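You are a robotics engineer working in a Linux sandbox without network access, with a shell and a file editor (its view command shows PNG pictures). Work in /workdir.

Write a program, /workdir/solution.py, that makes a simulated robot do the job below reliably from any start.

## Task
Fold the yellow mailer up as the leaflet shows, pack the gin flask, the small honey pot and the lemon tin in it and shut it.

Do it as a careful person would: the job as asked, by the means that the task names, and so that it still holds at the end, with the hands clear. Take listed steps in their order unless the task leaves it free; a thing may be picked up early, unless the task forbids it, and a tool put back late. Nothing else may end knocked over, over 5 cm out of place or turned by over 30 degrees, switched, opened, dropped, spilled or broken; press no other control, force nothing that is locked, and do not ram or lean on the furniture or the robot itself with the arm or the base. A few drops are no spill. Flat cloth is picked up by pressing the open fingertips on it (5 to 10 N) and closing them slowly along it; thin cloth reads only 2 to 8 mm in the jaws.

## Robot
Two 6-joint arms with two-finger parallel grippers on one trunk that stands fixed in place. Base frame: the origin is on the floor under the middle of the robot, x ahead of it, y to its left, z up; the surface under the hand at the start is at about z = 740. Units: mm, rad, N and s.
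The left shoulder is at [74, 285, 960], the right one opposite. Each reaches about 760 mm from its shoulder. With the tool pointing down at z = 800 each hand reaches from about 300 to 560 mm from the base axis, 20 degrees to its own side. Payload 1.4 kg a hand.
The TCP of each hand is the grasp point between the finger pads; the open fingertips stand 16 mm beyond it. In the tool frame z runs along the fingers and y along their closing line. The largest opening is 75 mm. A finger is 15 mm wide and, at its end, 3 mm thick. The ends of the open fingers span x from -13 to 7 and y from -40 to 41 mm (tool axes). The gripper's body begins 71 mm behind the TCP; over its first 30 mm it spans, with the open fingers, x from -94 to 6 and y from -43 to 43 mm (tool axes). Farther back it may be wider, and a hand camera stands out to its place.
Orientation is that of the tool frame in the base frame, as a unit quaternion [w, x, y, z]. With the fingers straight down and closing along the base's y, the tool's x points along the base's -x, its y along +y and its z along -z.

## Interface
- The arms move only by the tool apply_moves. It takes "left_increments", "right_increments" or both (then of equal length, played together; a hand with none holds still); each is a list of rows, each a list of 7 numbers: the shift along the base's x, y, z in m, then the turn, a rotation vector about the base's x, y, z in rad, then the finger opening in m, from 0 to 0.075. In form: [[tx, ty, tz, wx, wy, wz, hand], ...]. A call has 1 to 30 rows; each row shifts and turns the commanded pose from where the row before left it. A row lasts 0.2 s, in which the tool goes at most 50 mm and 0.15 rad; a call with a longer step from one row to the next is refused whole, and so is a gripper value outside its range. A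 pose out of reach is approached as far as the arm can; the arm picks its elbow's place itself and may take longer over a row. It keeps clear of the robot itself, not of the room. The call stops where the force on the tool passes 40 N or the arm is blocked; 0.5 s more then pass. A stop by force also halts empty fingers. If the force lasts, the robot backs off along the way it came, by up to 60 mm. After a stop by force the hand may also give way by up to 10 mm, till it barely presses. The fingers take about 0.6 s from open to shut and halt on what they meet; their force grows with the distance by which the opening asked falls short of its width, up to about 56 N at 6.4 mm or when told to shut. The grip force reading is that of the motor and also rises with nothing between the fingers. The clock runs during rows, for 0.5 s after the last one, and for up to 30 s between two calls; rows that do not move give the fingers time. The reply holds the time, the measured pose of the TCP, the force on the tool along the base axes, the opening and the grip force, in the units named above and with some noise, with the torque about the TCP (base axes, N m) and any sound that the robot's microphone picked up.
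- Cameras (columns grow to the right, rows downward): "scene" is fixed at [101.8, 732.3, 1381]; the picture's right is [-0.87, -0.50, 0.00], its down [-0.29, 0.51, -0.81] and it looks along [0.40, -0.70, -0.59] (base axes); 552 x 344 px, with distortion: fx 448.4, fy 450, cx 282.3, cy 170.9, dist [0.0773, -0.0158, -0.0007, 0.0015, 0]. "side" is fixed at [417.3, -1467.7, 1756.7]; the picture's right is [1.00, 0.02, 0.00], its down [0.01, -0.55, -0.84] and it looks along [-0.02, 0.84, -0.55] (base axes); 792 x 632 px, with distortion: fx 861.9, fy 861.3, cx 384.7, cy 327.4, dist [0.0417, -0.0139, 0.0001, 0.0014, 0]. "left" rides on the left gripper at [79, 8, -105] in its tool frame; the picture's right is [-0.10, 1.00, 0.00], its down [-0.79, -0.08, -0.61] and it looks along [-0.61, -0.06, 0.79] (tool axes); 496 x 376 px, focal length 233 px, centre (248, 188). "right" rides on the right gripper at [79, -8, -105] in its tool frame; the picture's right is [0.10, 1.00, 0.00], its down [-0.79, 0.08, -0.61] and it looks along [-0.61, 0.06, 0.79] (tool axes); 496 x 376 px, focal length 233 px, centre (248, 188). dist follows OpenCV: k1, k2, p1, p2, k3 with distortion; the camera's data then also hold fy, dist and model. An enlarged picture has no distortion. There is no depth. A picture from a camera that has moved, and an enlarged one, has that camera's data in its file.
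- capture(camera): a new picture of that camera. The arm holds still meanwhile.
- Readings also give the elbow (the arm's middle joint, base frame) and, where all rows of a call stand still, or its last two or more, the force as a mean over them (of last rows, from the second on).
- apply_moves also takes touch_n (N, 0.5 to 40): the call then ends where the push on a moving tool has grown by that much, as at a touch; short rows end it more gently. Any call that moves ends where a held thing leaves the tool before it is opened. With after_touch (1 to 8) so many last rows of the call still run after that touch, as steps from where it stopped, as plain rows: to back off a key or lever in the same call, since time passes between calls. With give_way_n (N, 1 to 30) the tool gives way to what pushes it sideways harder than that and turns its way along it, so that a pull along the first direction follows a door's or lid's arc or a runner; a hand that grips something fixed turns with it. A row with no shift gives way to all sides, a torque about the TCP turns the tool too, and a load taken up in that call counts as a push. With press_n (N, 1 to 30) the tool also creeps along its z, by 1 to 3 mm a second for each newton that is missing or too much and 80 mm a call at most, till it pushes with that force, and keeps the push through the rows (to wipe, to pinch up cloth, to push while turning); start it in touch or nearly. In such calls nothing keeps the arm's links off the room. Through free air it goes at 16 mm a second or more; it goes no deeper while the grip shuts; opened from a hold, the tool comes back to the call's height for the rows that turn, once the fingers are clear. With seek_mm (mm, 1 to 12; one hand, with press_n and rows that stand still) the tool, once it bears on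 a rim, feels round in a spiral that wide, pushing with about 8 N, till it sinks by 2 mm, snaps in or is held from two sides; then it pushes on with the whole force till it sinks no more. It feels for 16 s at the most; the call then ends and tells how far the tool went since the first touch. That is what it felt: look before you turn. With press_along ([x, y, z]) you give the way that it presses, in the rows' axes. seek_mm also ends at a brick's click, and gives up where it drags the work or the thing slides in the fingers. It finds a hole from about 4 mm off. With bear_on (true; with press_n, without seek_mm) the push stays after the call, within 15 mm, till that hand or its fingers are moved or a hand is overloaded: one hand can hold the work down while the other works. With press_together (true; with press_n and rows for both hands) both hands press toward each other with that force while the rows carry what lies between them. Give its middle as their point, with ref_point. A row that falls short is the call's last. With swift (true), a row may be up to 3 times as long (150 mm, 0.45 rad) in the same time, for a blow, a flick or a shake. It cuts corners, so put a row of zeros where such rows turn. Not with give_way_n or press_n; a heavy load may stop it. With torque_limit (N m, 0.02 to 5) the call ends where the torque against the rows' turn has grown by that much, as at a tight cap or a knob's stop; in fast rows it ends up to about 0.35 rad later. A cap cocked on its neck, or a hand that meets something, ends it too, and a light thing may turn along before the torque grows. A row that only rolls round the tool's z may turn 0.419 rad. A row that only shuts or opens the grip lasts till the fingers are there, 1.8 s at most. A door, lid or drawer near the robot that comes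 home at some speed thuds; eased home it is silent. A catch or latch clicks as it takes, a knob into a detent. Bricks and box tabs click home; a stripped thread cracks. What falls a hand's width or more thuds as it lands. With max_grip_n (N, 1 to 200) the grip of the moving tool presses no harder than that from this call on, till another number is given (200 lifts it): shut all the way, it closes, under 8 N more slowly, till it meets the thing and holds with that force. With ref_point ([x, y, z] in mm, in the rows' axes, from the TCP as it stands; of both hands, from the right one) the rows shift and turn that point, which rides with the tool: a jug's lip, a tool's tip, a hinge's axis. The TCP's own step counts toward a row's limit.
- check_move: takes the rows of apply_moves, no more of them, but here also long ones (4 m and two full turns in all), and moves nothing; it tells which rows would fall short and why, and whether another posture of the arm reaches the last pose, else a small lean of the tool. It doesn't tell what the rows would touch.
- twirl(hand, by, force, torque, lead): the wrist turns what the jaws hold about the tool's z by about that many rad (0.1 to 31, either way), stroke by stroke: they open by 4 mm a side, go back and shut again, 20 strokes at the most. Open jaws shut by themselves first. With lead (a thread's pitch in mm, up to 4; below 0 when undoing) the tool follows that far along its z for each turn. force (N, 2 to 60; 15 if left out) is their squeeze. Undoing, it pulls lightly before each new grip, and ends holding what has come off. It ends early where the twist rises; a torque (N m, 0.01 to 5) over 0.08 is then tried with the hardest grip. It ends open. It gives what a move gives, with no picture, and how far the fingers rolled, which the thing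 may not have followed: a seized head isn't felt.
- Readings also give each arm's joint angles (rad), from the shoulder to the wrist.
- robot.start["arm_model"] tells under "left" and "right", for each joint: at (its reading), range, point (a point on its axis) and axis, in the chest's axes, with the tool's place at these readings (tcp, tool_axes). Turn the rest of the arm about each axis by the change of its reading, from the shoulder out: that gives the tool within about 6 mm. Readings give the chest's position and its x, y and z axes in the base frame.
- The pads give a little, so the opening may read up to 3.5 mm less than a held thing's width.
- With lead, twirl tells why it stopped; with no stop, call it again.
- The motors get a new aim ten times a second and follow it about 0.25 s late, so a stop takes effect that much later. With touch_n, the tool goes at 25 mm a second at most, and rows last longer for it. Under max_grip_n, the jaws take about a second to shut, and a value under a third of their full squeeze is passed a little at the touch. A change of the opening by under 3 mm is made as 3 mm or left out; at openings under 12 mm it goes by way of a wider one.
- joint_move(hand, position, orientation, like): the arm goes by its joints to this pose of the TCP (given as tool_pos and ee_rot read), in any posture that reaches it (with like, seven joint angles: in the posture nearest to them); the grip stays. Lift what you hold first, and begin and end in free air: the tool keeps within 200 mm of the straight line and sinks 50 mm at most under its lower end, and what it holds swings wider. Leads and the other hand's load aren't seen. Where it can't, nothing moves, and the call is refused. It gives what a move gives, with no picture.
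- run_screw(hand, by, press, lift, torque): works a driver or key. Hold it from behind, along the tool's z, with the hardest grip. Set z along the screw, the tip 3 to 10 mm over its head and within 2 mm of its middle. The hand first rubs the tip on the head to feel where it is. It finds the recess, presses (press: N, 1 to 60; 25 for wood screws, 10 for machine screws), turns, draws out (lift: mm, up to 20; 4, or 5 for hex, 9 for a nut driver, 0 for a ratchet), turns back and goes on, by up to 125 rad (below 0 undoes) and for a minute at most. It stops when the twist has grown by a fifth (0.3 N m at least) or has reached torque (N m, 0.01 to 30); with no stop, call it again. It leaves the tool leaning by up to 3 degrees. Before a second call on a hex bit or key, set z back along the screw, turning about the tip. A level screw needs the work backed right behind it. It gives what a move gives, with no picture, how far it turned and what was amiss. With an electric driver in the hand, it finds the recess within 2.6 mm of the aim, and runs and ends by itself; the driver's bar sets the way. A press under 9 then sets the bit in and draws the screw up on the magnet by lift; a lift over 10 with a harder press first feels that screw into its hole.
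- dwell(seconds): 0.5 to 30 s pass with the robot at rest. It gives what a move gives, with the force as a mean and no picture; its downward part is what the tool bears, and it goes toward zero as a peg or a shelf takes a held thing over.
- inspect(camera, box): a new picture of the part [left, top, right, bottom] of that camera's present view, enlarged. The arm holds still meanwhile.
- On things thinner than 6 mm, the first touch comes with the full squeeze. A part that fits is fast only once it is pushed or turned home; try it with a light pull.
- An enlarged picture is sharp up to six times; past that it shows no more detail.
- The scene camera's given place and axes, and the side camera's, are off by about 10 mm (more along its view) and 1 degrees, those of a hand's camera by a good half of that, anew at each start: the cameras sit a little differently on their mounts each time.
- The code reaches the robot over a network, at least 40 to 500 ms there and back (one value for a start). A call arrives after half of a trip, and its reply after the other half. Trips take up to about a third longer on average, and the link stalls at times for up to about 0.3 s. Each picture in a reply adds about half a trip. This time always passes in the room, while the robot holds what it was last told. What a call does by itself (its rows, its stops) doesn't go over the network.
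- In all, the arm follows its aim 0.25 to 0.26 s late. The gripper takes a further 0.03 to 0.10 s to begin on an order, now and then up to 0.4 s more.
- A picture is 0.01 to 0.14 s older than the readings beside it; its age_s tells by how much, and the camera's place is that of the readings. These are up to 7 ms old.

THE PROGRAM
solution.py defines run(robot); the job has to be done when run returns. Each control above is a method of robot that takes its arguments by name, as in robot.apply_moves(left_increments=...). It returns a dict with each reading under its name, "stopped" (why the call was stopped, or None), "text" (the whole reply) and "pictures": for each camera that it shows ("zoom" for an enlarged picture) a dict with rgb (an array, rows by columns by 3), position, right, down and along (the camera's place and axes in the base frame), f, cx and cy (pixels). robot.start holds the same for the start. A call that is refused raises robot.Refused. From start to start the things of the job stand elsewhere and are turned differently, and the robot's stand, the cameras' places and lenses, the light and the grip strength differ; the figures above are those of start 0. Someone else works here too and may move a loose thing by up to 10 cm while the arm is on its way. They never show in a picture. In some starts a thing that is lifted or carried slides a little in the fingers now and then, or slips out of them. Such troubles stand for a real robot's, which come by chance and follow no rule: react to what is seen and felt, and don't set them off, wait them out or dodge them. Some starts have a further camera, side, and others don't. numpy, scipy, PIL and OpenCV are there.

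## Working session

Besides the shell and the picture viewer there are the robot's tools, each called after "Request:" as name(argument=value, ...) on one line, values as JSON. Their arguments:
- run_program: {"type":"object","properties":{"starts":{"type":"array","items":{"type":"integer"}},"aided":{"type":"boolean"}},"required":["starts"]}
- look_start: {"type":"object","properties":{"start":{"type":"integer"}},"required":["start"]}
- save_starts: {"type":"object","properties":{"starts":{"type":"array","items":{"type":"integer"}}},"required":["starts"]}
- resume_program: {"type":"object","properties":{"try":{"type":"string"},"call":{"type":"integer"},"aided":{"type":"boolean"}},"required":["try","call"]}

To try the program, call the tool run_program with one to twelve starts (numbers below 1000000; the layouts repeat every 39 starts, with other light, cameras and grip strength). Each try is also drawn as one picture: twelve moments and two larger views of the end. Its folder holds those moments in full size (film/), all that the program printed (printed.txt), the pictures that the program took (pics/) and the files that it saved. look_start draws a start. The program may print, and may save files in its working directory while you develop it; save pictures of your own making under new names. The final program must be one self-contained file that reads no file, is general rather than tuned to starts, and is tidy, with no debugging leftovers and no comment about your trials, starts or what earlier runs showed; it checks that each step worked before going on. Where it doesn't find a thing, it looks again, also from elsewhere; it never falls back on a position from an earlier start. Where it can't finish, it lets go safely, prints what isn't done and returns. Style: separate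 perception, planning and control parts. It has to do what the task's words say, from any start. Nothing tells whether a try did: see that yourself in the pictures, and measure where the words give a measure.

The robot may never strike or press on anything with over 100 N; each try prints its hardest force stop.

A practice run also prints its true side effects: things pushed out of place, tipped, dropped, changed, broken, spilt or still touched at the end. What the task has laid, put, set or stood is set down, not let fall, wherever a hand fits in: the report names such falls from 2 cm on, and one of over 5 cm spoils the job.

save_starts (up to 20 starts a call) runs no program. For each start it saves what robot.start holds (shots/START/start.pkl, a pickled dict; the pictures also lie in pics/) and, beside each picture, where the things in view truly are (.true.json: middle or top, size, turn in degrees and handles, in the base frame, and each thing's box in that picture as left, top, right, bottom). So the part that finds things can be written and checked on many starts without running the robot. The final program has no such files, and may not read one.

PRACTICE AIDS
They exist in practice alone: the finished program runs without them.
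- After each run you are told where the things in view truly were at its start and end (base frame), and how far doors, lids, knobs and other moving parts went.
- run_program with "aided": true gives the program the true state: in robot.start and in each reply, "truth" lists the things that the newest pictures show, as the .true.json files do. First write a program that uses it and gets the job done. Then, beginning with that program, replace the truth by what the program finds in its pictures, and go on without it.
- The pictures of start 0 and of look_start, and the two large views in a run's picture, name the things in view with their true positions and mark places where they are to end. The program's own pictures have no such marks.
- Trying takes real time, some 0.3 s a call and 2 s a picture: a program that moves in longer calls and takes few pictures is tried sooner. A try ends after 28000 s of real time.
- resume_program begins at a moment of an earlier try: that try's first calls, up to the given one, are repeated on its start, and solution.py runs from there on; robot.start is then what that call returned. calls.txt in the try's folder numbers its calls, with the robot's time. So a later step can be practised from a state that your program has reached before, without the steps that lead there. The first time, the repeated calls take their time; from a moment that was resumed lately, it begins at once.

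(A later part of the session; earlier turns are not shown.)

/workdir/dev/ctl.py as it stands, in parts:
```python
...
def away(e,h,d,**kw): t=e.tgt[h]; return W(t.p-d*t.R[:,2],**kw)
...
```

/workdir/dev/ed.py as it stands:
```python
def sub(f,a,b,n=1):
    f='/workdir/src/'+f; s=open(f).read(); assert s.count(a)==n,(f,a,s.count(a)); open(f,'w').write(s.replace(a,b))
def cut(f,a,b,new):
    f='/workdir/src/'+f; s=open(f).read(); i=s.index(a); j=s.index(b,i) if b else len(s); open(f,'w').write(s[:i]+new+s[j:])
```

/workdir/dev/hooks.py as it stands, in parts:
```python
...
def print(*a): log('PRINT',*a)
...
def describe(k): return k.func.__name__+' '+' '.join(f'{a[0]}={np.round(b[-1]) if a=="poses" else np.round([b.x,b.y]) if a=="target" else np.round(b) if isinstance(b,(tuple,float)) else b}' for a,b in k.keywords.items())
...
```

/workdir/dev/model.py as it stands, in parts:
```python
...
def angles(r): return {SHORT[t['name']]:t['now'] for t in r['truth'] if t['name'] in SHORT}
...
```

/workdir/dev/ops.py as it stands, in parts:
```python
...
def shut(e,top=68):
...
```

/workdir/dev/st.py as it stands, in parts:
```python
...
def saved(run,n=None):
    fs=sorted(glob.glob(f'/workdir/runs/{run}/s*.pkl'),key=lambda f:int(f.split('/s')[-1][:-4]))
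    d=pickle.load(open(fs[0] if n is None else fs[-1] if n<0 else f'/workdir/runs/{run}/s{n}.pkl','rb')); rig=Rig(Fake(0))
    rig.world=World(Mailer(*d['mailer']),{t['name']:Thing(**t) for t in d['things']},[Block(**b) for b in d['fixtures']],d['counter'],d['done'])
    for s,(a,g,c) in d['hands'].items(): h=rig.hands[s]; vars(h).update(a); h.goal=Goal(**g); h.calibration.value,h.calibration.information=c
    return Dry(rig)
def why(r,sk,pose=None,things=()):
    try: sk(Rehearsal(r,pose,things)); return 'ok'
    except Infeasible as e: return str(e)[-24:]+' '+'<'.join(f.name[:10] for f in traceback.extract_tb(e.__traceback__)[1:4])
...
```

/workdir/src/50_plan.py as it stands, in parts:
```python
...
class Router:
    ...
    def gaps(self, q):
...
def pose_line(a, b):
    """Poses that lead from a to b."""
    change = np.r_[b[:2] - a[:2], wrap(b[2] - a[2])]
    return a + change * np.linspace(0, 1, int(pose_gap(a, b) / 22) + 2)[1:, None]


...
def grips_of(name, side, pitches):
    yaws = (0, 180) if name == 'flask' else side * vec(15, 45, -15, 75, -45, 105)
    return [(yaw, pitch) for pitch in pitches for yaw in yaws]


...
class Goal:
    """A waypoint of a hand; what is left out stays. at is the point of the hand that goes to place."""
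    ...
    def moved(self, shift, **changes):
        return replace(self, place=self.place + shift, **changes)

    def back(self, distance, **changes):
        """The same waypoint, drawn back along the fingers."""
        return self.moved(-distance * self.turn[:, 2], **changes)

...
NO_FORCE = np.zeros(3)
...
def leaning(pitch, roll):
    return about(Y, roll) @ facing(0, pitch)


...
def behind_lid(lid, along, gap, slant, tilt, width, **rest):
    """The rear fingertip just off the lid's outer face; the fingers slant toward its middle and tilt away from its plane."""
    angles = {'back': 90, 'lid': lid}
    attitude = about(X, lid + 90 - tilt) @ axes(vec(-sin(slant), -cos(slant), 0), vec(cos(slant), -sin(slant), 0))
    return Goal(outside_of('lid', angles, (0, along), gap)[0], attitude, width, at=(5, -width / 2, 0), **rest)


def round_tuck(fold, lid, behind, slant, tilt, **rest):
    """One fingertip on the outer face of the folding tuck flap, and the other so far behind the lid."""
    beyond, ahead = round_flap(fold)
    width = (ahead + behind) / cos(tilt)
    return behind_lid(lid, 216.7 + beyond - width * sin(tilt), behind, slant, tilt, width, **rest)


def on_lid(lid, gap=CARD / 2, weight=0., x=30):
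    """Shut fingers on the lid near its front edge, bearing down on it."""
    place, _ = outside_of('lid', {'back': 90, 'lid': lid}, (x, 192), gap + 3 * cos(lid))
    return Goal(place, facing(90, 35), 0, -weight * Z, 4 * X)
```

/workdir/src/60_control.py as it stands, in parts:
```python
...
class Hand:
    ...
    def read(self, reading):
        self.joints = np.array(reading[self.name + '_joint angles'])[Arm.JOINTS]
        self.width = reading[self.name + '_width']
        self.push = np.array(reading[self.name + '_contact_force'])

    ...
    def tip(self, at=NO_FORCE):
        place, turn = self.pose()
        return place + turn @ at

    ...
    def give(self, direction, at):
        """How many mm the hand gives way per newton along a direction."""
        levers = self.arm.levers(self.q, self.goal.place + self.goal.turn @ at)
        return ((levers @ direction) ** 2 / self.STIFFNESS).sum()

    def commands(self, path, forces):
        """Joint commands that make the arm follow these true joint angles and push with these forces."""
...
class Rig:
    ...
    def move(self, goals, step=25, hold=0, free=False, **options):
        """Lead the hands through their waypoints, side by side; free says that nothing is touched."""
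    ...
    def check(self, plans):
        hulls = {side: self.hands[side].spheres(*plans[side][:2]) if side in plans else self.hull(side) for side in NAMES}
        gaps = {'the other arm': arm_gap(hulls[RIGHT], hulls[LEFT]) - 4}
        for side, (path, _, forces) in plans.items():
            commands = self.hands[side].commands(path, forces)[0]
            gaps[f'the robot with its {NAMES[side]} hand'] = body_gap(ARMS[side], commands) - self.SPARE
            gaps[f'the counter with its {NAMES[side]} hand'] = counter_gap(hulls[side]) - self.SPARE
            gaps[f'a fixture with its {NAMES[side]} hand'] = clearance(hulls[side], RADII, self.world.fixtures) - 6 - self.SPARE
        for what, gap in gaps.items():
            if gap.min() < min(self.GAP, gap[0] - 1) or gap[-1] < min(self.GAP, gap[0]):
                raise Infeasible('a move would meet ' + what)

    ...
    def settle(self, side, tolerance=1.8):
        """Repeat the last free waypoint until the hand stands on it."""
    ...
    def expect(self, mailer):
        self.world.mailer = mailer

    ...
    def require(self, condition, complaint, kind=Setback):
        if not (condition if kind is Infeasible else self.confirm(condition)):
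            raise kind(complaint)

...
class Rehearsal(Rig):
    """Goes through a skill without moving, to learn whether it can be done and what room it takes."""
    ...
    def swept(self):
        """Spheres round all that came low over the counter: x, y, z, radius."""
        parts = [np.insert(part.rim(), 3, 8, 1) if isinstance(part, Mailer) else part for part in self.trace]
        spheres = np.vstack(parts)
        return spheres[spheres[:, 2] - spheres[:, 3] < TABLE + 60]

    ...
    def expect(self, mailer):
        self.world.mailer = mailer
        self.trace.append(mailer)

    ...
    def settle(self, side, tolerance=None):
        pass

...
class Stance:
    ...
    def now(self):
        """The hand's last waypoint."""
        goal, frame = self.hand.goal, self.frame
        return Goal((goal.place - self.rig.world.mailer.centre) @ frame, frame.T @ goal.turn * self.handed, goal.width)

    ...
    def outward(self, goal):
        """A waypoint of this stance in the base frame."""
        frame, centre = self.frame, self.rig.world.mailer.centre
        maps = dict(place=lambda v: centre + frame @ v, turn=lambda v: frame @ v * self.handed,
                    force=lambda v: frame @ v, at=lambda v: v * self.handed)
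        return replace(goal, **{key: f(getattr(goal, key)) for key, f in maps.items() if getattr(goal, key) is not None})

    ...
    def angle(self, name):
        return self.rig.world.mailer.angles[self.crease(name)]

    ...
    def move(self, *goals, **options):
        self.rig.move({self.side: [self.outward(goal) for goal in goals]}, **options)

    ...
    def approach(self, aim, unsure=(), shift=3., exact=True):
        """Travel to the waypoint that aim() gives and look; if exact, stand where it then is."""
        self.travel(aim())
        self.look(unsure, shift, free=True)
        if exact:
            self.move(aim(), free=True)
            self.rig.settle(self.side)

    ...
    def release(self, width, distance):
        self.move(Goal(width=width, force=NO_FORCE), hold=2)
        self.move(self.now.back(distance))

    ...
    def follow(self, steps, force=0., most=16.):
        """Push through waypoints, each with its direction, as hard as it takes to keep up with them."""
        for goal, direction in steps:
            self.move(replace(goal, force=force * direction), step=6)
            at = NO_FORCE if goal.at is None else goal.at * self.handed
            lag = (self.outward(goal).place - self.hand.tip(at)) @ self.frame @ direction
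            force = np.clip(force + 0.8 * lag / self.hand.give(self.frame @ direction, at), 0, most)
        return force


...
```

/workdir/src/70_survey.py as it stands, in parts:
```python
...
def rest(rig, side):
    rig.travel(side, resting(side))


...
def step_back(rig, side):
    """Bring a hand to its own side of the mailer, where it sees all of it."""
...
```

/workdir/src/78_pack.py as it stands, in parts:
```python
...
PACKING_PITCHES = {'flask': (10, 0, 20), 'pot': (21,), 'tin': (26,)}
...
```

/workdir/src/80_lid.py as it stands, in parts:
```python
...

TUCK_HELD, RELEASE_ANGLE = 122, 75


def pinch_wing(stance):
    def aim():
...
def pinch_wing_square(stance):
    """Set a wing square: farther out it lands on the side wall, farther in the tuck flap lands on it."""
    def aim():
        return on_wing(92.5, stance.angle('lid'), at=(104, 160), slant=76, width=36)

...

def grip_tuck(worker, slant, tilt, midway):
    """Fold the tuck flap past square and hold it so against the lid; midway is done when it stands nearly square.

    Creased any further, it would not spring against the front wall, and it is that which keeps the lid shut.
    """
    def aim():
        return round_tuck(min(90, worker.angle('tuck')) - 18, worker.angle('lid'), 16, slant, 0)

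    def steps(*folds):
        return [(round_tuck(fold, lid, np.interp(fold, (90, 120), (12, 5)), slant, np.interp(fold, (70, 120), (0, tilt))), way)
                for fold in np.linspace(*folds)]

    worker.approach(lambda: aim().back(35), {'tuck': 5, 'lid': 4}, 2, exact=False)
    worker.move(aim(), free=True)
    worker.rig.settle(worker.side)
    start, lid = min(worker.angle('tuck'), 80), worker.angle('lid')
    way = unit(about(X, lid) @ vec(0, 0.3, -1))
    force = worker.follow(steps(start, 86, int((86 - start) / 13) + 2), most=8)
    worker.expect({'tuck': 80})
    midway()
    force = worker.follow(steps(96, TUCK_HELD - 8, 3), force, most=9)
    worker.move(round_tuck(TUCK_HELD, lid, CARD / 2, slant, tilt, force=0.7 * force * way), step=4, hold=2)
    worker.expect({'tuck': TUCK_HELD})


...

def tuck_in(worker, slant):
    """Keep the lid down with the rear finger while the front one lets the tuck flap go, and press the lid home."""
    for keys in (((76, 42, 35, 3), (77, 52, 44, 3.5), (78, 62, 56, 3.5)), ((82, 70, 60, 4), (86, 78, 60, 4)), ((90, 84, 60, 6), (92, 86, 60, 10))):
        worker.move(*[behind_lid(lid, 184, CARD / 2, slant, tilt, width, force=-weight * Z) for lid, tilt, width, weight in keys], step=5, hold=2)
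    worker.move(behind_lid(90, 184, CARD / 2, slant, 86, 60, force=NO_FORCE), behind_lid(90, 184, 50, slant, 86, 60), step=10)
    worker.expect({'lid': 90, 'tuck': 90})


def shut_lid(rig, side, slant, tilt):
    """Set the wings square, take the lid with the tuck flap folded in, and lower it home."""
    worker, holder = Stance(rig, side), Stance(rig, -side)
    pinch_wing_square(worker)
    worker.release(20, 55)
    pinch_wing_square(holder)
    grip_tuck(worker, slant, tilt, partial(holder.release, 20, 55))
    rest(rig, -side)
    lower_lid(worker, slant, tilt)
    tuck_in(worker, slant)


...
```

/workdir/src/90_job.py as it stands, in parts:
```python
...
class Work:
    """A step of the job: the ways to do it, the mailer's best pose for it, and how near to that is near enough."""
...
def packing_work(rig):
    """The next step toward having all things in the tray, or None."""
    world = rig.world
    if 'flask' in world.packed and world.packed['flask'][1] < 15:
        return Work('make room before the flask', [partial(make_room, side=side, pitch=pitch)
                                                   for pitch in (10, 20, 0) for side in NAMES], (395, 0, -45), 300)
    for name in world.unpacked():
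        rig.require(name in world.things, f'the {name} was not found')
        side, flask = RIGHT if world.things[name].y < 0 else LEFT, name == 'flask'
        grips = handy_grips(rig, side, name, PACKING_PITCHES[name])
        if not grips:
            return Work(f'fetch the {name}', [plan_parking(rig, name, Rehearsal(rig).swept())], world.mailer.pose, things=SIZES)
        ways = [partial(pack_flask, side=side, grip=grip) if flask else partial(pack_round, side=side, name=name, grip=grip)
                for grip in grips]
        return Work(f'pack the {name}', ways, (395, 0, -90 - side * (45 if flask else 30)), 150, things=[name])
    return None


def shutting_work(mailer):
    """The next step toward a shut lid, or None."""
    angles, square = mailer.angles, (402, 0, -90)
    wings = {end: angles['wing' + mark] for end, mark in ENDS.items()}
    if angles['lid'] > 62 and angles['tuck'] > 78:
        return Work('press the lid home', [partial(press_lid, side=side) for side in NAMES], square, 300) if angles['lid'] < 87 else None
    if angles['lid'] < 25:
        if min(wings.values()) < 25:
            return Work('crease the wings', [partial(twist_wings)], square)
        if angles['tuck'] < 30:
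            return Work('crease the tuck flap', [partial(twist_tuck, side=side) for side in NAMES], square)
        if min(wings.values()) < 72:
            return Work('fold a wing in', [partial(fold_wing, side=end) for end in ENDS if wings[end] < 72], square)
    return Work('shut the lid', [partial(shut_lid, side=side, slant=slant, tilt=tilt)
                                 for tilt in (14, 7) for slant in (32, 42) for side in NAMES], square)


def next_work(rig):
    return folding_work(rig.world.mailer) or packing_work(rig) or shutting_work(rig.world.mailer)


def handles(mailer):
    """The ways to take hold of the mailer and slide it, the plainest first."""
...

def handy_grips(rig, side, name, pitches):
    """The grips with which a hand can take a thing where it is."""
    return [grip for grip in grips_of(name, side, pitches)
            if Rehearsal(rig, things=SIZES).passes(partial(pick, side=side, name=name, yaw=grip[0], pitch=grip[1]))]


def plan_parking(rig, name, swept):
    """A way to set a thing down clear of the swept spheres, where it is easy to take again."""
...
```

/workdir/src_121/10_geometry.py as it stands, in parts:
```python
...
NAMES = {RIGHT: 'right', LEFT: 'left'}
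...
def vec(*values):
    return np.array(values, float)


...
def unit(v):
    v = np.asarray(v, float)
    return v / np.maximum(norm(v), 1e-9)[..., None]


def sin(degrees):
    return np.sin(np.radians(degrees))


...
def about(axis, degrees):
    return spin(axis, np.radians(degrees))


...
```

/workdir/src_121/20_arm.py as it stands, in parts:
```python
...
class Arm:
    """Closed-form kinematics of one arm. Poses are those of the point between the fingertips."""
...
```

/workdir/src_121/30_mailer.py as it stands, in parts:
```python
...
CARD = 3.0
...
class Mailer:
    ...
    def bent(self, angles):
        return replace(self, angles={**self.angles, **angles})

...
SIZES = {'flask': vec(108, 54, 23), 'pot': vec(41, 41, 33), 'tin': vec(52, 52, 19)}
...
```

```bash
cd /workdir && sed -n 75,112p src/20_arm.py; cat src/74_flat.py; cat src/30_mailer.py | sed -n 1,110p
```

```text
    def solve(self, place, turn):
        """Joint angles for these poses, and how far (rad) the worst joint is inside its range."""
        wrist = place - turn @ self.HAND - self.foot
        heading = np.arctan2(wrist[..., 1], wrist[..., 0])
        m = spin(Z, -heading) @ turn @ self.flange.T
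        pitch = np.arctan2(self.side * m[..., 0, 1], self.side * m[..., 2, 1])
        roll = np.arctan2(self.side * m[..., 1, 0], -self.side * m[..., 1, 2])
        out = norm(wrist[..., :2]) - 20 - self.WRIST * np.sin(pitch)
        up = wrist[..., 2] - self.WRIST * np.cos(pitch)
        stretch = (out ** 2 + up ** 2 - self.UPPER ** 2 - self.FORE ** 2) / (2 * self.UPPER * self.FORE)
        bend = np.arccos(np.clip(stretch, -1, 1))
        lean = np.arctan2(out, up) - np.arctan2(self.FORE * np.sin(bend), self.UPPER + self.FORE * np.cos(bend))
        nod = (pitch - lean - bend - self.BEND + np.pi) % (2 * np.pi) - np.pi
        q = np.stack([self.side * heading, lean, bend + self.BEND, nod,
                      np.arccos(np.clip(m[..., 1, 1], -1, 1)), roll], -1)
        room = np.minimum(q - self.LOW, self.HIGH - q).min(-1)
        return q, np.minimum(np.minimum(room, 3 * (0.99 - stretch)), np.sin(q[..., 4]) - 0.15)

    def levers(self, q, point=None):
        """How each joint moves a point of the hand (by default the fingertips), in mm per rad."""
        place, _, points, directions = self.chain(q)
        return np.cross(directions, (place if point is None else point)[..., None, :] - points)

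    def spheres(self, q, width):
        """Centres of the hull spheres."""
        place, turn, points, directions = self.chain(q)
        across = directions[..., 3, :]
        links = [(place, turn)]
        for along in (-self.side * directions[..., 4, :], unit(points[..., 3, :] - points[..., 2, :])):
            links.append((points[..., 3, :], np.stack([along, across, np.cross(along, across)], -1)))
        local = HULL[:, 2:5] + np.asarray(width, float)[..., None, None] / 2 * HULL[:, 1:2] * Y
        link = HULL[:, 0].astype(int)
        origins, turns = np.stack([a for a, _ in links], -2), np.stack([b for _, b in links], -3)
        return origins[..., link, :] + (turns[..., link, :, :] @ local[..., None])[..., 0]


ARMS = {side: Arm(side) for side in NAMES}


# ======================================================================================
# Skills: creasing the flat blank and sliding it
# ======================================================================================

WALLS = {-1: 'front', 1: 'back'}


def press_base(holder, yaw, pitch):
    holder.approach(lambda: Goal((45, 5, 45), facing(yaw, pitch), 70), shift=5, exact=False)
    holder.move(Goal((45, 5, 4)), Goal(force=-20 * Z), step=20)


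def lift_off(holder):
    holder.move(Goal(force=NO_FORCE), Goal(holder.now.place + 45 * Z))


def scoop(worker, name, crease, reach, y, pitch, arc, push):
    """Catch a panel's free edge on the pad of the outer finger and raise it along an arc of angles."""
    turn, at, edge = facing(0, pitch, 12), vec(5 * (pitch > 3), -18, 0), crease + reach
    worker.approach(lambda: Goal((edge + 9, y, 30 + 0.5 * worker.angle(name)), turn, 36, at=at), exact=False)
    start = worker.angle(name)
    if start < 5:
        worker.move(Goal((edge + 6, y, 7), at=at), free=True)
        worker.rig.settle(worker.side)
        worker.rig.require(worker.rig.world.on_counter(worker.hand.goal.place, 15), 'no counter under the finger', Infeasible)
        worker.move(Goal((edge + 6, y, -1), at=at), Goal(force=-6 * Z), Goal((edge, y, -1), at=at, force=(-6, 0, -6)),
                    Goal(force=(-6, 0, -3)), Goal(force=(-6, 0, 0)), step=3)
    else:
        low = max(start - 12, 1)
        worker.move(round_crease(crease, y, low, reach + 12, at=at), round_crease(crease, y, low, reach - 2, at=at), step=6)
    inward = 6 if start < 5 else 2
    worker.move(*[round_crease(crease, y, angle, reach, inward, min(angle / 12, push), at=at)
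                  for angle in arc if angle > start - 8 or angle == arc[-1]], step=2)
    return at


def crease_ear(rig, side, end, flip, wall, pitch, brace=(90, 35)):
    """Fold an ear right over, so that it springs back to stand upright."""
    worker, holder = Stance(rig, side, end, flip), Stance(rig, -side, -end, flip)
    name, y = WALLS[wall] + ' ear', 78 * wall
    press_base(holder, *brace)
    at = scoop(worker, name, 90, 49, y, pitch, (2, 5, 8, 12, 16, 20, 26, 32, 40, 50, 60), 1.5)
    over = [(66, 44, 3), (75, 39, 0)] + [(angle, 38, 0) for angle in (90, 105, 120, 135, 150, 165, 178)]
    worker.move(*[round_crease(90, y, angle, radius, inward, 2, 1.5, at=at) for angle, radius, inward in over], step=7)
    worker.move(round_crease(90, y, 179, 38, 0, 7, 1.5, at=at), hold=1)
    worker.move(*[round_crease(90, y, angle, 40, 0, max(0, angle - 90) / 45, 1.5, at=at) for angle in range(165, 70, -15)],
                round_crease(90, y, 75, 70, at=at), step=10)
    worker.expect({name: 95})
    lift_off(holder)


def crease_flap(rig, side, pitch):
    """Bend a side flap's inner wall up, so that a finger gets under it later."""
    worker, holder = Stance(rig, side), Stance(rig, -side)
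    press_base(holder, 90, 35)
    at = scoop(worker, 'top', 155, 58, 0, pitch, (2, 5, 8, 12, 16, 22, 32, 44, 56, 68, 78), 1.5)
    worker.move(Goal(force=NO_FORCE), round_crease(155, 0, 45, 80, at=at))
    worker.expect({'top': 16})
    lift_off(holder)


def pinch_ear(stance, wall, pitch, **where):
    name = WALLS[wall]

    def aim():
        return on_ear(wall, stance.angle(name), stance.angle(name + ' ear'), pitch, **where)

    stance.approach(lambda: aim().back(42))
    stance.move(aim(), step=12)
    stance.pinch(0.8, 5.5, 'an ear')
    stance.expect({name + ' ear': 90})


def drag(stance, poses):
    """Slide the mailer, which the hand holds, through these poses."""
    rig, target = stance.rig, poses[-1]
    for _ in range(2):
        grip, goals = stance.now, []
        for pose in poses:
            rig.expect(rig.world.mailer.at(*pose))
            goals.append(stance.outward(grip))
        rig.move({stance.side: [goal.moved(1.5 * Z) for goal in goals[:-1]] + goals[-1:]}, step=14)
        stance.look(shift=8)
        if pose_gap(rig.world.mailer.pose, target) < 9:
            break
        poses = pose_line(rig.world.mailer.pose, target)


def slide_by_ear(rig, side, end, flip, wall, pitch, poses):
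    stance = Stance(rig, side, end, flip)
    rest(rig, -side)
    pinch_ear(stance, wall, pitch)
    drag(stance, poses)
    stance.release(28, 50)


# ======================================================================================
# Models: the mailer and the things that go in it
# ======================================================================================

CARD = 3.0
ENDS = {RIGHT: 'R', LEFT: 'L'}
LOCKED = {'outer': 90, 'top': 81, 'inner': 99, 'front ear': 90, 'back ear': 90}


def mailer_panels():
    """Each panel of the flat blank: parent, point and axis of its crease, and outline.

    The mailer's frame lies in the middle of its base, x toward the right wall, y toward the lid.
    """
    def whole(half):
        return half + [(-x, y) for x, y in half[::-1]]

    ear = [(90, 57.4), (136, 57.4), (139, 60.8), (139, 93), (114.5, 108), (90, 109.3)]
    wing = [(82, 114), (92, 117), (102.5, 125.3), (129.6, 158.3), (129.6, 192.7), (82, 209.6)]
    tuck = [(76.6, 216.7), (76.6, 249), (75, 256.5), (70.7, 263), (64.2, 267.3), (56.6, 268.8)]
    panels = {
        'base': (None, (0, 0), (1, 0), whole([(93.3, -54), (93.3, 54)])),
        'front': ('base', (0, -54), (-1, 0), whole([(90, -54), (90, -111.2), (10.5, -111.2), (7.4, -103.8), (1, -100.7)])),
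        'back': ('base', (0, 54), (1, 0), whole([(90, 54), (90, 112)])),
        'lid': ('back', (0, 112), (1, 0), whole([(82, 112), (82, 216.7)])),
        'tuck': ('lid', (0, 216.7), (1, 0), whole(tuck))}
    for side, end in ENDS.items():
        for name, parent, crease, outline in (
                ('front ear', 'front', 90, [(x, -y) for x, y in ear]),
                ('back ear', 'back', 90, ear),
                ('outer', 'base', 93.3, [(93.3, -55.2), (151.3, -55.2), (151.3, 55.2), (93.3, 55.2)]),
                ('top', 'outer' + end, 151.3, [(151.3, -51.2), (158.2, -51), (158.2, 51), (151.3, 51.2)]),
                ('inner', 'top' + end, 158.2, [(158.2, -51), (213, -48.3), (213, 48.3), (158.2, 51)]),
                ('wing', 'lid', 82, wing)):
            panels[name + end] = (parent, (side * crease, 0), (0, -side), [(side * x, y) for x, y in outline])
    return {name: (parent, vec(*point, 0), vec(*axis, 0), np.array([(x, y, 0.) for x, y in outline]))
            for name, (parent, point, axis, outline) in panels.items()}


PANELS = mailer_panels()
CREASES = list(PANELS)[1:]
EARS = [name for name in CREASES if 'ear' in name]


def panel_grid(outline):
    """Points spread evenly over a panel."""
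    cells = itertools.product(*(np.arange(a + 6, b, 22) for a, b in zip(outline.min(0)[:2], outline.max(0)[:2])))
    return np.array([(*cell, 0) for cell in cells if cv2.pointPolygonTest(outline[:, :2].astype('f4'), cell, False) > 0])


GRIDS = {name: panel_grid(panel[3]) for name, panel in PANELS.items()}


def lineage(name):
    """The panel and all that it hangs on, down to the base."""
    return [] if name == 'base' else [name] + lineage(PANELS[name][0])


def folded(name, angles):
    """Axes and origin, in the mailer's frame, of a panel's flat coordinates at these crease angles."""
    parent, point, axis, _ = PANELS[name]
    if parent is None:
        return np.eye(3), np.zeros(3)
    turn, origin = folded(parent, angles)
    fold = about(axis, angles.get(name, 0))
    return turn @ fold, origin + turn @ (point - fold @ point)


@dataclass
class Mailer:
    """Where the mailer lies, how far each crease is folded, and at which ends the side wall has clicked home."""
    x: float
    y: float
    yaw: float
    angles: dict = field(default_factory=lambda: dict.fromkeys(CREASES, 0.))
    locked: tuple = ()

    @property
    def centre(self):
        return vec(self.x, self.y, TABLE + CARD / 2)

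    @property
    def turn(self):
        return about(Z, self.yaw)

    @property
    def pose(self):
        return vec(self.x, self.y, self.yaw)

    def at(self, x, y, yaw):
        return replace(self, x=x, y=y, yaw=yaw, angles=dict(self.angles))

    def bent(self, angles):
        return replace(self, angles={**self.angles, **angles})

    def held(self):
        """The creases that no longer change, and their angles: those that the locked sides hold, and folded wings."""
        held = {name + ENDS[end]: angle for end in self.locked for name, angle in LOCKED.items()}
        if len(self.locked) == 2:
            held.update({'wing' + mark: 92 for mark in ENDS.values() if self.angles['wing' + mark] > 72}, front=89.5, back=89.5)
        return held

    def local(self, points):
        return (points - self.centre) @ self.turn

    def frames(self):
        """Axes and origin of every panel's flat coordinates in the base frame."""
        frames = {'base': (self.turn, self.centre)}
        for name in CREASES:
```

```bash
cd /workdir && grep -rn -A9 "def backstop" --include=*.py . | grep -v "^./runs" | head -24; grep -rn "def TR" --include=*.py . | grep -v "^./runs" | head -2; grep -n -A6 "^def tool" src/10_geometry.py; cat runs/129_start52/log.txt | tail -32 | cut -c1-170
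```

```text
./dev/ops.py:284:def backstop(m,x=20,roll=48,F=8):
./dev/ops.py-285-    e=m.e; R=TR(m,2,roll); a=(6,0,16)
./dev/ops.py-286-    m.go([W(m.B(150,85,150),R,0),W(m.B(x+25,72,45),at=a),W(m.B(x,66,12),at=a)],free=True); e.settle(m.h)
./dev/ops.py-287-    m.go([W(m.B(x,58,8),at=a),W(m.B(x,58,-3),at=a),W(F=(0,0,-F))],step=5); e.show(m.h,'stop',[],a)
./dev/ops.py-288-def close3(m,x=-15):
./dev/ops.py-289-    e=m.e; P=['tuck','lid','wingR','wingL']; l=e.A.get('lid',0); V=lambda y,z:m.V(0,y,z); o=Side(e,-m.s)
./dev/ops.py-290-    backstop(o)
./dev/ops.py-291-    w=astride(m,l,48,gt=12,flat=59,x=x); m.go([W(w.p+V(-20,40),w.R,w.w,at=w.at),w],free=True); e.settle(m.h)
./dev/ops.py-292-    m.go([astride(m,a,b,flat=59,x=x,F=V(0,-f)) for a,b,f in[(l,50,0),(l+8,58,2.5),(20,68,3.5),(30,80,3.5)]],step=6,hold=1); e.show(m.h,30,P,(5,0,16))
./dev/ops.py-293-    e.look('side',(0,0,90),130); e.mark('astride')
./dev/ops.py:62:def TR(m,pitch,roll): return rv(m.e.V(0,1,0)*np.radians(m.s*roll))@m.R(0,pitch,0)
91:def tool(yaw=0, pitch=0, roll=0):
92-    """Fingers down and camera toward the robot; then rolled left, pitched forward and yawed."""
93-    return about(Z, yaw) @ about(Y, -pitch) @ about(X, roll) @ np.diag([-1., 1, -1])
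94-
95-
96-def between(keys, counts):
97-    """Rows that lead from each key row to the next in so many steps."""
710 DO shut_lid s=1 s=32 t=14 0.2s
  . 732 grip_tuc r -4,53,193 lag -0,-2,1 w32.0 box -3,-4,-1 front=90 back=90 tuck=39 feR=90 beR=90 oR=90 tR=81 iR=98 wR=88 feL=90 beL=90 oL=90 tL=80 iL=99 wL=89
  . 733 grip_tuc r -4,53,192 lag -0,-5,-3 w37.0  tuck=42
  . 734 grip_tuc r -5,53,186 lag 1,-7,-4 w41.0  tuck=50
  . 735 grip_tuc r -6,53,182 lag 2,-9,-6 w43.9  tuck=59
  . 736 grip_tuc r -6,52,176 lag 1,-9,-9 w46.9  tuck=69
  . 737 grip_tuc l -79,36,109 lag -1,-1,-3 w20.1  lid=2 tuck=65
  . 738 grip_tuc l -83,-16,118 lag 1,-3,0 w20.1 
  . 739 grip_tuc r -5,44,168 lag 1,-1,-8 w47.0  lid=5 tuck=73
  . 740 grip_tuc r -5,43,163 lag 1,-1,-8 w43.2  tuck=84
  . 741 grip_tuc r -4,40,153 lag 0,2,-5 w40.4  tuck=103
  . 742 grip_tuc r -5,39,152 lag 1,1,-8 w33.7  tuck=110
  . 746 lower_li r -4,17,129 lag -0,-4,2 w27.0 box -4,-9,-2 back=91 lid=11 tuck=141
  . 747 lower_li r -5,6,122 lag 1,-10,-3 w36.4  lid=15 tuck=136
  . 748 lower_li r -5,-3,114 lag 0,-12,-8 w36.4  lid=24
  . 749 lower_li r -5,-13,105 lag 1,-9,-12 w36.5  lid=34
  . 750 lower_li r -7,-17,91 lag 3,-10,-12 w36.6  lid=45 tuck=139
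  . 751 lower_li r -8,-20,80 lag 4,-9,-14 w36.7  lid=56
PRINT Setback while trying to shut the lid: a wing caught on a side wall.
   at ['shut_lid:2420', 'lower_lid:2401', 'require:1636'] front=90 back=91 lid=56 tuck=139 feR=90 beR=90 oR=90 tR=81 iR=98 wR=88 feL=90 beL=90 oL=90 tL=80 iL=99 wL=90
753 STOP in row 1 (right hand): the held thing left the tool; the commanded  [] let_go:2604<let_go:127
 763 v193 STOCK q0.95 [365. -29. -90.] err[ 4.1 -0.3 -0.3]  | lid=20 tuck=68 wR=88 wL=90 flask[-27.  23.  12.]y-1 pot[-38. -24.  18.] tin[ 47. -16.  10.]
PRINT Setback while trying to shut the lid: no way was found to shut the lid.
   at ['plan:101', 'plan:2590', 'plan_work:2562', 'require:1636'] front=90 back=90 lid=20 tuck=68 feR=90 beR=90 oR=90 tR=81 iR=98 wR=88 feL=90 beL=90 oL=90 tL=80 iL=99 wL
 773 v195 STOCK q0.99 [365. -29. -90.] err[ 3.8 -0.3 -0.4]  | lid=20 tuck=68 wR=88 wL=90 flask[-27.  23.  12.]y-1 pot[-38. -24.  18.] tin[ 47. -16.  10.]
PRINT Setback while trying to shut the lid: no way was found to shut the lid.
   at ['plan:101', 'plan:2590', 'plan_work:2562', 'require:1636'] front=90 back=90 lid=20 tuck=68 feR=90 beR=90 oR=90 tR=81 iR=98 wR=88 feL=90 beL=90 oL=90 tL=80 iL=99 wL
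 783 v197 STOCK q0.99 [365. -29. -90.] err[ 3.7 -0.2 -0.4]  | lid=20 tuck=68 wR=88 wL=90 flask[-27.  23.  12.]y-1 pot[-38. -24.  18.] tin[ 47. -16.  10.]
PRINT Setback while trying to shut the lid: no way was found to shut the lid.
   at ['plan:101', 'plan:2590', 'plan_work:2562', 'require:1636'] front=90 back=90 lid=20 tuck=68 feR=90 beR=90 oR=90 tR=81 iR=98 wR=88 feL=90 beL=90 oL=90 tL=80 iL=99 wL
 793 v199 STOCK q0.99 [365. -29. -90.] err[ 3.8 -0.5 -0.4]  | lid=20 tuck=68 wR=88 wL=90 flask[-27.  23.  12.]y-1 pot[-38. -24.  18.] tin[ 47. -16.  10.]
END calls 793 cpu 42 clock None
```

```bash
cd /workdir && for s in 44 45 49 50 53 55 56 59; do echo -n "$s: "; grep "lower_li" runs/129_start$s/log.txt | awk '{printf "%s %s ", $7, $8; for(i=9;i<=NF;i++) if($i ~ /^lid=|^tuck=/) printf "%s ", $i; else if ($i=="box") printf "B%s ", $(i+1); printf "| "}' | sed 's/lid=/l/g;s/tuck=/t/g;s/w3[56]\.[0-9]//g'; echo; done
```

```text
44: 3,-2,-2 w34.0 l15 t123 | 2,-5,-5  l23 t126 | 2,-3,-6 w37.0 l36 | 2,-1,-7 w37.0 l46 | 1,-1,-3 w37.0 l60 | 2,1,-2 w37.0 l72 | 
45: -1,-2,-3 w34.8 l16 t120 | -1,-1,-4 w34.8 l29 | -1,1,-4 w34.8 l42 | -2,2,-3  l52 | -2,4,-2  l63 | -3,4,-2  l72 | 
49: 2,-3,-4  l10 t123 | 3,-5,-6  l20 t128 | 4,-4,-9  l32 | 3,-2,-8  l43 | 4,-1,-6  l56 t131 | 4,0,-5  l66 | 
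50: -0,-2,0  l12 t126 | 0,-8,-5  l19 t130 | 1,-7,-8  l30 | 1,-5,-11  l40 | 1,-2,-7  l55 | 1,-1,-7  l67 | 
53: 1,1,-3  l15 t119 | 1,1,-3  l27 t123 | 1,1,-5  l39 | 1,2,-5  l50 | 2,3,-1  l63 | 1,3,-0  l72 | 
55: -0,-1,-3 w34.2 l16 t121 | 0,-7,-6  l23 t127 | -1,-4,-7  l35 | -1,-3,-7  l45 | -0,-1,-6  l58 | -1,-0,-5  l68 | 
56: 1,1,-1  l16 t119 | 1,2,-2  l30 | 1,3,-3  l42 | 1,2,-3 w34.6 B5,-3,-2 l50 t126 | 2,2,-3 w34.6 B4,-1,-2 l61 | 1,2,-2 w34.6 l71 | 
59: 0,-1,-0 w34.6 l13 t126 | 0,-10,-7 w34.6 l18 t132 | 1,-8,-10  l29 | 2,-5,-10  l42 | 1,-3,-6  l56 t134 | 2,-2,-7  l68 | 
```

```bash
cd /workdir && cat > /tmp/e.py <<'EOF'
exec(open('/workdir/dev/ed.py').read())
sub('50_plan.py','''def on_lid(lid, gap''','''def hold_tuck(lid, slant, tilt, **rest):
    """The tuck flap folded well past square, between a fingertip and the lid."""
    return behind_lid(lid, 200 - 36.4 * sin(tilt), CARD / 2, slant, tilt, 36.4, **rest)


def on_lid(lid, gap''')
sub('60_control.py','''            at = NO_FORCE if goal.at is None else goal.at * self.handed
            lag = (self.outward(goal).place - self.hand.tip(at)) @ self.frame @ direction
            force = np.clip(force + 0.8 * lag / self.hand.give(self.frame @ direction, at), 0, most)
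        return force
''','''            force = np.clip(force + 0.8 * self.shortfall(goal, direction), 0, most)
        return force

    def shortfall(self, goal, direction):
        """How much more push along a direction it would have taken to get to this waypoint."""
        at = NO_FORCE if goal.at is None else goal.at * self.handed
        lag = (self.outward(goal).place - self.hand.tip(at)) @ self.frame @ direction
        return lag / self.hand.give(self.frame @ direction, at)
''')
sub('60_control.py','''            gaps[f'the counter with its''','''            gaps[f'the end of its {NAMES[side]} arm'] = 100 * (commands[:, 2] - Arm.BEND - 0.22) - self.SPARE / 2
            gaps[f'the counter with its''')
sub('60_control.py',"gaps[f'the end of its {NAMES[side]} arm']","gaps[f'the end of its {NAMES[side]} arm\\'s reach']") if 0 else None
sub('60_control.py',"f'the end of its {NAMES[side]} arm'","f'the limit of reach of its {NAMES[side]} hand'")
cut('80_lid.py','def grip_tuck','def tuck_in','''def plant_behind(holder):
    """Plant the shut fingers on the counter behind the back wall, so that the tray cannot slide away."""
    def aim(x, y, z, **rest):
        return Goal((x, y, z), leaning(2, 48), 0, at=6 * X, **rest)

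    holder.approach(lambda: aim(45, 72, 45))
    holder.move(aim(20, 66, 12), aim(20, 58, 8), aim(20, 58, -1), Goal(force=-8 * Z), step=8)


def grip_tuck(worker, slant, tilt, midway):
    """Fold the tuck flap past square and hold it so against the lid; midway is done when it stands nearly square.

    Creased any further, it would not spring against the front wall, and it is that which keeps the lid shut.
    """
    def aim():
        return round_tuck(min(90, worker.angle('tuck')) - 18, worker.angle('lid'), 16, slant, 0)

    def steps(*folds):
        return [(round_tuck(fold, lid, np.interp(fold, (90, 120), (12, 5)), slant, np.interp(fold, (70, 120), (0, tilt))), way)
                for fold in np.linspace(*folds)]

    worker.approach(lambda: aim().back(35), {'tuck': 5, 'lid': 4}, 2, exact=False)
    worker.move(aim(), free=True)
    worker.rig.settle(worker.side)
    start, lid = min(worker.angle('tuck'), 80), worker.angle('lid')
    way = unit(about(X, lid) @ vec(0, 0.3, -1))
    force = worker.follow(steps(start, 86, int((86 - start) / 13) + 2), most=8)
    worker.expect({'tuck': 80})
    midway()
    force = worker.follow(steps(96, 114, 3), force, most=9)
    worker.move(hold_tuck(lid, slant, tilt, force=0.7 * force * way), step=4, hold=2)
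    worker.expect({'tuck': 120})


def lower_lid(worker, slant, tilt):
    """Swing the lid down in stages, until the held tuck flap is behind the front wall."""
    start, push = worker.angle('lid'), 1.5
    stages = [start] + [lid for lid in (12, 22, 34, 46, 56, 66) if lid > start + 5] + [75]
    for begin, end in zip(stages, stages[1:]):
        goals = [hold_tuck(lid, slant, np.interp(lid, (start, start + 20), (tilt, 26)),
                           force=about(X, lid) @ vec(0, -push, -np.interp(lid, (20, 55), (4, 0))))
                 for lid in np.linspace(begin, end, 4)[1:]]
        worker.move(*goals, step=6, hold=1)
        worker.expect({'lid': end})
        worker.rig.require(worker.lag()[2] > -16, 'a wing caught on a side wall')
        push = np.clip(push + 0.5 * worker.shortfall(goals[-1], about(X, end) @ -Y), 0, 5)


''')
sub('80_lid.py','''TUCK_HELD, RELEASE_ANGLE = 122, 75


''','')
sub('80_lid.py','''    pinch_wing_square(worker)
    worker.release(20, 55)
    pinch_wing_square(holder)
    grip_tuck(worker, slant, tilt, partial(holder.release, 20, 55))
    rest(rig, -side)
''','''    if worker.angle('lid') < 25:
        pinch_wing_square(worker)
        worker.release(20, 55)
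        pinch_wing_square(holder)
        grip_tuck(worker, slant, tilt, partial(holder.release, 20, 55))
    else:
        plant_behind(holder)
        grip_tuck(worker, slant, tilt, lambda: None)
        holder.move(Goal(force=NO_FORCE), holder.now.back(50).moved(12 * Y))
    rest(rig, -side)
''')
sub('80_lid.py',"at=(104, 160), slant=76, width=36)","at=(104, 160), slant=76 - max(0, stance.angle('lid')), width=36)")
sub('90_job.py',"for slant in (32, 42) for side","for slant in (35, 42) for side")
sub('90_job.py',"if angles['lid'] > 62 and angles['tuck'] > 78:","if angles['lid'] > 62:")
sub('90_job.py','''        grips = handy_grips(rig, side, name, PACKING_PITCHES[name])
        if not grips:
            return Work(f'fetch the {name}', [plan_parking(rig, name, Rehearsal(rig).swept())], world.mailer.pose, things=SIZES)
''','''        grips = handy_grips(rig, side, name, PACKING_PITCHES[name], world.mailer.pose)
        fetch = not grips and plan_parking(rig, name, Rehearsal(rig).swept())
        if fetch:
            return Work(f'fetch the {name}', [fetch], world.mailer.pose, things=SIZES)
        grips = grips or handy_grips(rig, side, name, PACKING_PITCHES[name])
''')
sub('90_job.py','''def handy_grips(rig, side, name, pitches):
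    """The grips with which a hand can take a thing where it is."""
    return [grip for grip in grips_of(name, side, pitches)
            if Rehearsal(rig, things=SIZES)''','''def handy_grips(rig, side, name, pitches, pose=None):
    """The grips with which a hand can take a thing where it is; given the mailer's pose, with room to spare."""
    return [grip for grip in grips_of(name, side, pitches)
            if Rehearsal(rig, pose, SIZES)''')
EOF
python3 /tmp/e.py && ./build.sh && OMP_NUM_THREADS=1 timeout 500 python3 dev/st.py q 129_start46 129_start46:-1 129_start52:-1 129_start54 129_start50:-1; grep -n "^[0-9]* DO" runs/129_start57/log.txt | cut -c1-80 | sed -n 8,20p; nproc
```

```text
129_start46 cpu 9 n 25 sl 6 pk 1 [402.   0. 270.] 
129_start46 cpu 3 n 10 sl 2 pk 1 [402.   0. 270.] 
129_start52 cpu 2 n 1 sl 0 pk 0 [365. -29. -90.] FAIL shut the lid: no way was found to shut the lid plan<plan_work<require
129_start54 cpu 12 n 25 sl 6 pk 1 [402.   0. -90.] 
129_start50 cpu 0 n 1 sl 0 pk 0 [402.  -1. -93.] press_lid s=1
16:174 DO crease_flap s=1 p=0 0.1s
18:190 DO crease_flap s=-1 p=0 0.1s
20:205 DO crease_ear s=-1 e=-1 f=1 w=1 p=15 0.1s
22:226 DO crease_front_wall s=-1 s=[(-14, 28), (-6, 61), (-4, 94)] 0.2s
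24:263 DO lock_first_side s=-1 s=[(44, 26), (48, 60), (52, 90)] s=25 0.5s
31:365 DO slide_by_ear s=1 e=1 f=1 w=-1 p=10 p=[410.   0. -90.] 0.2s
33:380 DO lock_first_side s=-1 s=[(45, 43), (52, 90)] s=25 0.1s
38:419 DO lock_first_side s=1 s=[(45, 43), (52, 90)] s=25 0.3s
43:482 DO lock_second_side s=-1 0.2s
48:554 DO lock_second_side s=-1 0.1s
2
```

```bash
cd /workdir && cat > /tmp/t.py <<'EOF'
import sys; sys.argv=sys.argv[:1]
exec(open('/workdir/dev/st.py').read())
r=saved('129_start52',-1)
for s in NAMES: step_back(r,s)
w=next_work(r); print(r.world.mailer.angles['lid'],r.world.mailer.angles['tuck'])
for way in w.ways[:4]: print(describe(way),why(r,way),'|',why(r,way,vec(402,0,-90)),'|',why(r,way,vec(422,0,-90)))
P=pose_line(r.world.mailer.pose,vec(402,0,-90))
for h in handles(r.world.mailer)[:12]: print(describe(h),why(r,partial(h,poses=P)))
for lid in (0,10,20,24,26,35,50,58):
    r.world.mailer=r.world.mailer.bent({'lid':lid,'tuck':68}); w=next_work(r)
    print(lid,[''.join('+' if why(r,way,vec(x,0,-90))=='ok' else '-' for way in w.ways) for x in (362,382,402,422,442)],why(r,w.ways[0],vec(402,0,-90)), [why(r,partial(h,poses=P))=='ok' for h in handles(r.world.mailer)[:12:2]])
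EOF
OMP_NUM_THREADS=1 python3 /tmp/t.py; sed -n 24,50p runs/129_start57/log.txt | cut -c1-200
```

```text
21.152371128990676 70.7223342691721
shut_lid s=1 s=35 t=14 e right hand has no room shut_lid<pinch_wing<approach | ok | ok
shut_lid s=-1 s=35 t=14 he left hand has no room shut_lid<pinch_wing<approach | ok | ok
shut_lid s=1 s=42 t=14 e right hand has no room shut_lid<pinch_wing<approach | ok | ok
shut_lid s=-1 s=42 t=14 he left hand has no room shut_lid<pinch_wing<approach | ok | ok
slide_by_side s=1 e=1 p=46 e right hand has no room slide_by_s<pinch_side<approach
slide_by_side s=-1 e=-1 p=46 he left hand has no room slide_by_s<pinch_side<approach
slide_by_side s=-1 e=1 p=46 he left hand has no room slide_by_s<pinch_side<approach
slide_by_side s=1 e=-1 p=46 e right hand has no room slide_by_s<pinch_side<approach
slide_by_side s=1 e=1 p=35 e right hand has no room slide_by_s<pinch_side<approach
slide_by_side s=-1 e=-1 p=35 he left hand has no room slide_by_s<pinch_side<approach
slide_by_side s=-1 e=1 p=35 he left hand has no room slide_by_s<pinch_side<approach
slide_by_side s=1 e=-1 p=35 e right hand has no room slide_by_s<pinch_side<approach
slide_by_side s=1 e=1 p=20 e right hand has no room slide_by_s<pinch_side<approach
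slide_by_side s=-1 e=-1 p=20 he left hand has no room slide_by_s<pinch_side<approach
slide_by_side s=-1 e=1 p=20 he left hand has no room slide_by_s<pinch_side<approach
slide_by_side s=1 e=-1 p=20 e right hand has no room slide_by_s<pinch_side<approach
0 ['--------', '--------', '++++++++', '++++++++', '--++++++'] ok [False, False, True, True, False, False]
10 ['--------', '--------', '++++++++', '++++++++', '++++++++'] ok [False, False, True, True, False, False]
20 ['--------', '--------', '++++++++', '++++++++', '++++++++'] ok [False, False, True, True, False, False]
24 ['--------', '--------', '++++++++', '++++++++', '++++++++'] ok [False, False, False, False, False, False]
26 ['++++++++', '++++++++', '++++++++', '-+-+-+-+', '-+-+-+-+'] ok [False, False, False, False, False, False]
35 ['++++++++', '++++++++', '++++++++', '-+-+-+-+', '-+-+-+-+'] ok [False, False, True, True, False, False]
50 ['++++++++', '++++++++', '++++++++', '-+-+-+-+', '-+-+-+-+'] ok [False, False, True, True, False, False]
58 ['++++++++', '++++++++', '++++++++', '-+-+-+-+', '-+-+-+-+'] ok [False, False, False, False, False, False]
263 DO lock_first_side s=-1 s=[(44, 26), (48, 60), (52, 90)] s=25 0.5s
323 STOP in row 2 (left hand): the held thing left the tool; the commanded p [] squeeze_side:2175<roll_side:2163<lock_first_side:2197
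344 STOP in row 2 (left hand): the held thing left the tool; the commanded p [] squeeze_side:2175<roll_side:2163<lock_first_side:2197
353 STOP  ["(row 1: the arm can't take that pose from this posture; short by 0.0 mm and 0.052 rad)"] squeeze_side:2182<roll_side:2163<lock_first_side:2197
PRINT Setback while trying to lock the first side: the tabs did not click.
   at ['lock_first_side:2197', 'roll_side:2163', 'require:1636'] front=85 back=91 feR=88 beR=80 tR=18 feL=90 beL=90 oL=90 tL=64 iL=105
 365 v77 STOCK q0.96 [395. -14. -99.] err[ 0.2 -1.4 -0.1] feL=85/77 tL=57/43 iL=96/59 | front=58 back=59 feR=89 beR=79 tR=18 feL=77 beL=78 oL=52 tL=43 iL=59 
365 DO slide_by_ear s=1 e=1 f=1 w=-1 p=10 p=[410.   0. -90.] 0.2s
 380 v81 STOCK q0.96 [408.  -3. -90.] err[ 0.1 -1.4  0.1] beR=74/79 feL=83/77 iL=96/59 | front=49 back=47 feR=90 beR=79 tR=18 feL=77 beL=78 oL=52 tL=43 iL=59 
380 DO lock_first_side s=-1 s=[(45, 43), (52, 90)] s=25 0.1s
  401 v85 look roll_side l q0.42/113 d[ 1.2 -0.5 -0.2] tip[0. 0. 0.] err[-3.9 -3.4 -0.5] beL=78/88 oL=48/-0 tL=48/26 iL=96/49
PRINT Setback while trying to lock the first side: the inner wall did not roll over.
   at ['lock_first_side:2197', 'roll_side:2162', 'require:1636'] front=87 back=91 feR=90 beR=82 tR=18 feL=89 beL=89 oL=12 tL=18 iL=54
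 419 v87 STOCK q0.96 [406.  -7. -88.] err[-0.7 -1.2  0.1] feR=89/96 beR=75/83 tL=73/19 iL=0/54 | front=49 back=46 feR=96 beR=83 tR=18 feL=97 beL=89 oL=12 tL=19 iL=54 
419 DO lock_first_side s=1 s=[(45, 43), (52, 90)] s=25 0.3s
463 STOP in row 2 (right hand): the held thing left the tool; the commanded  [] squeeze_side:2174<roll_side:2163<lock_first_side:2197
465 STOP in row 2 (right hand): the held thing left the tool; the commanded  [] squeeze_side:2175<roll_side:2163<lock_first_side:2197
471 heard: click, click
 482 v94 STOCK q0.97 [399.  -5. -91.] err[-1.5 -1.2 -0.1] tL=73/19 iL=0/54 | front=90 back=86 feR=90 beR=90 oR=90 tR=78 iR=101 feL=97 beL=95 oL=13 tL=19 iL=54 
482 DO lock_second_side s=-1 0.2s
  509 v98 look roll_side l q0.55/192 d[0.2 0.1 0.3] tip[0. 0. 0.] err[-0.3 -2.5 -1.1] oL=30/19 tL=46/24 iL=5/61
PRINT Setback while trying to lock the second side: the tabs did not click.
   at ['lock_second_side:2212', 'roll_side:2163', 'require:1636'] front=90 back=87 feR=90 beR=90 oR=90 tR=78 iR=102 feL=91 beL=87 oL=15 tL=30 iL=68
 554 v100 STOCK q0.85 [404.  -9. -91.] err[-1.1 -1.6  0.4] feL=35/91 tL=19/27 iL=0/65 | front=90 back=88 feR=90 beR=90 oR=90 tR=78 iR=102 feL=91 beL=87 oL=15 tL=27 iL=65 
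554 DO lock_second_side s=-1 0.1s
567 STOP in row 1 (left hand): the force on the tool passed its limit at 40  [] roll_side:2155<lock_second_side:2212
PRINT Setback while trying to lock the second side: stopped in row 1 (left hand): the force on the tool passed its limit at 40 N.
```

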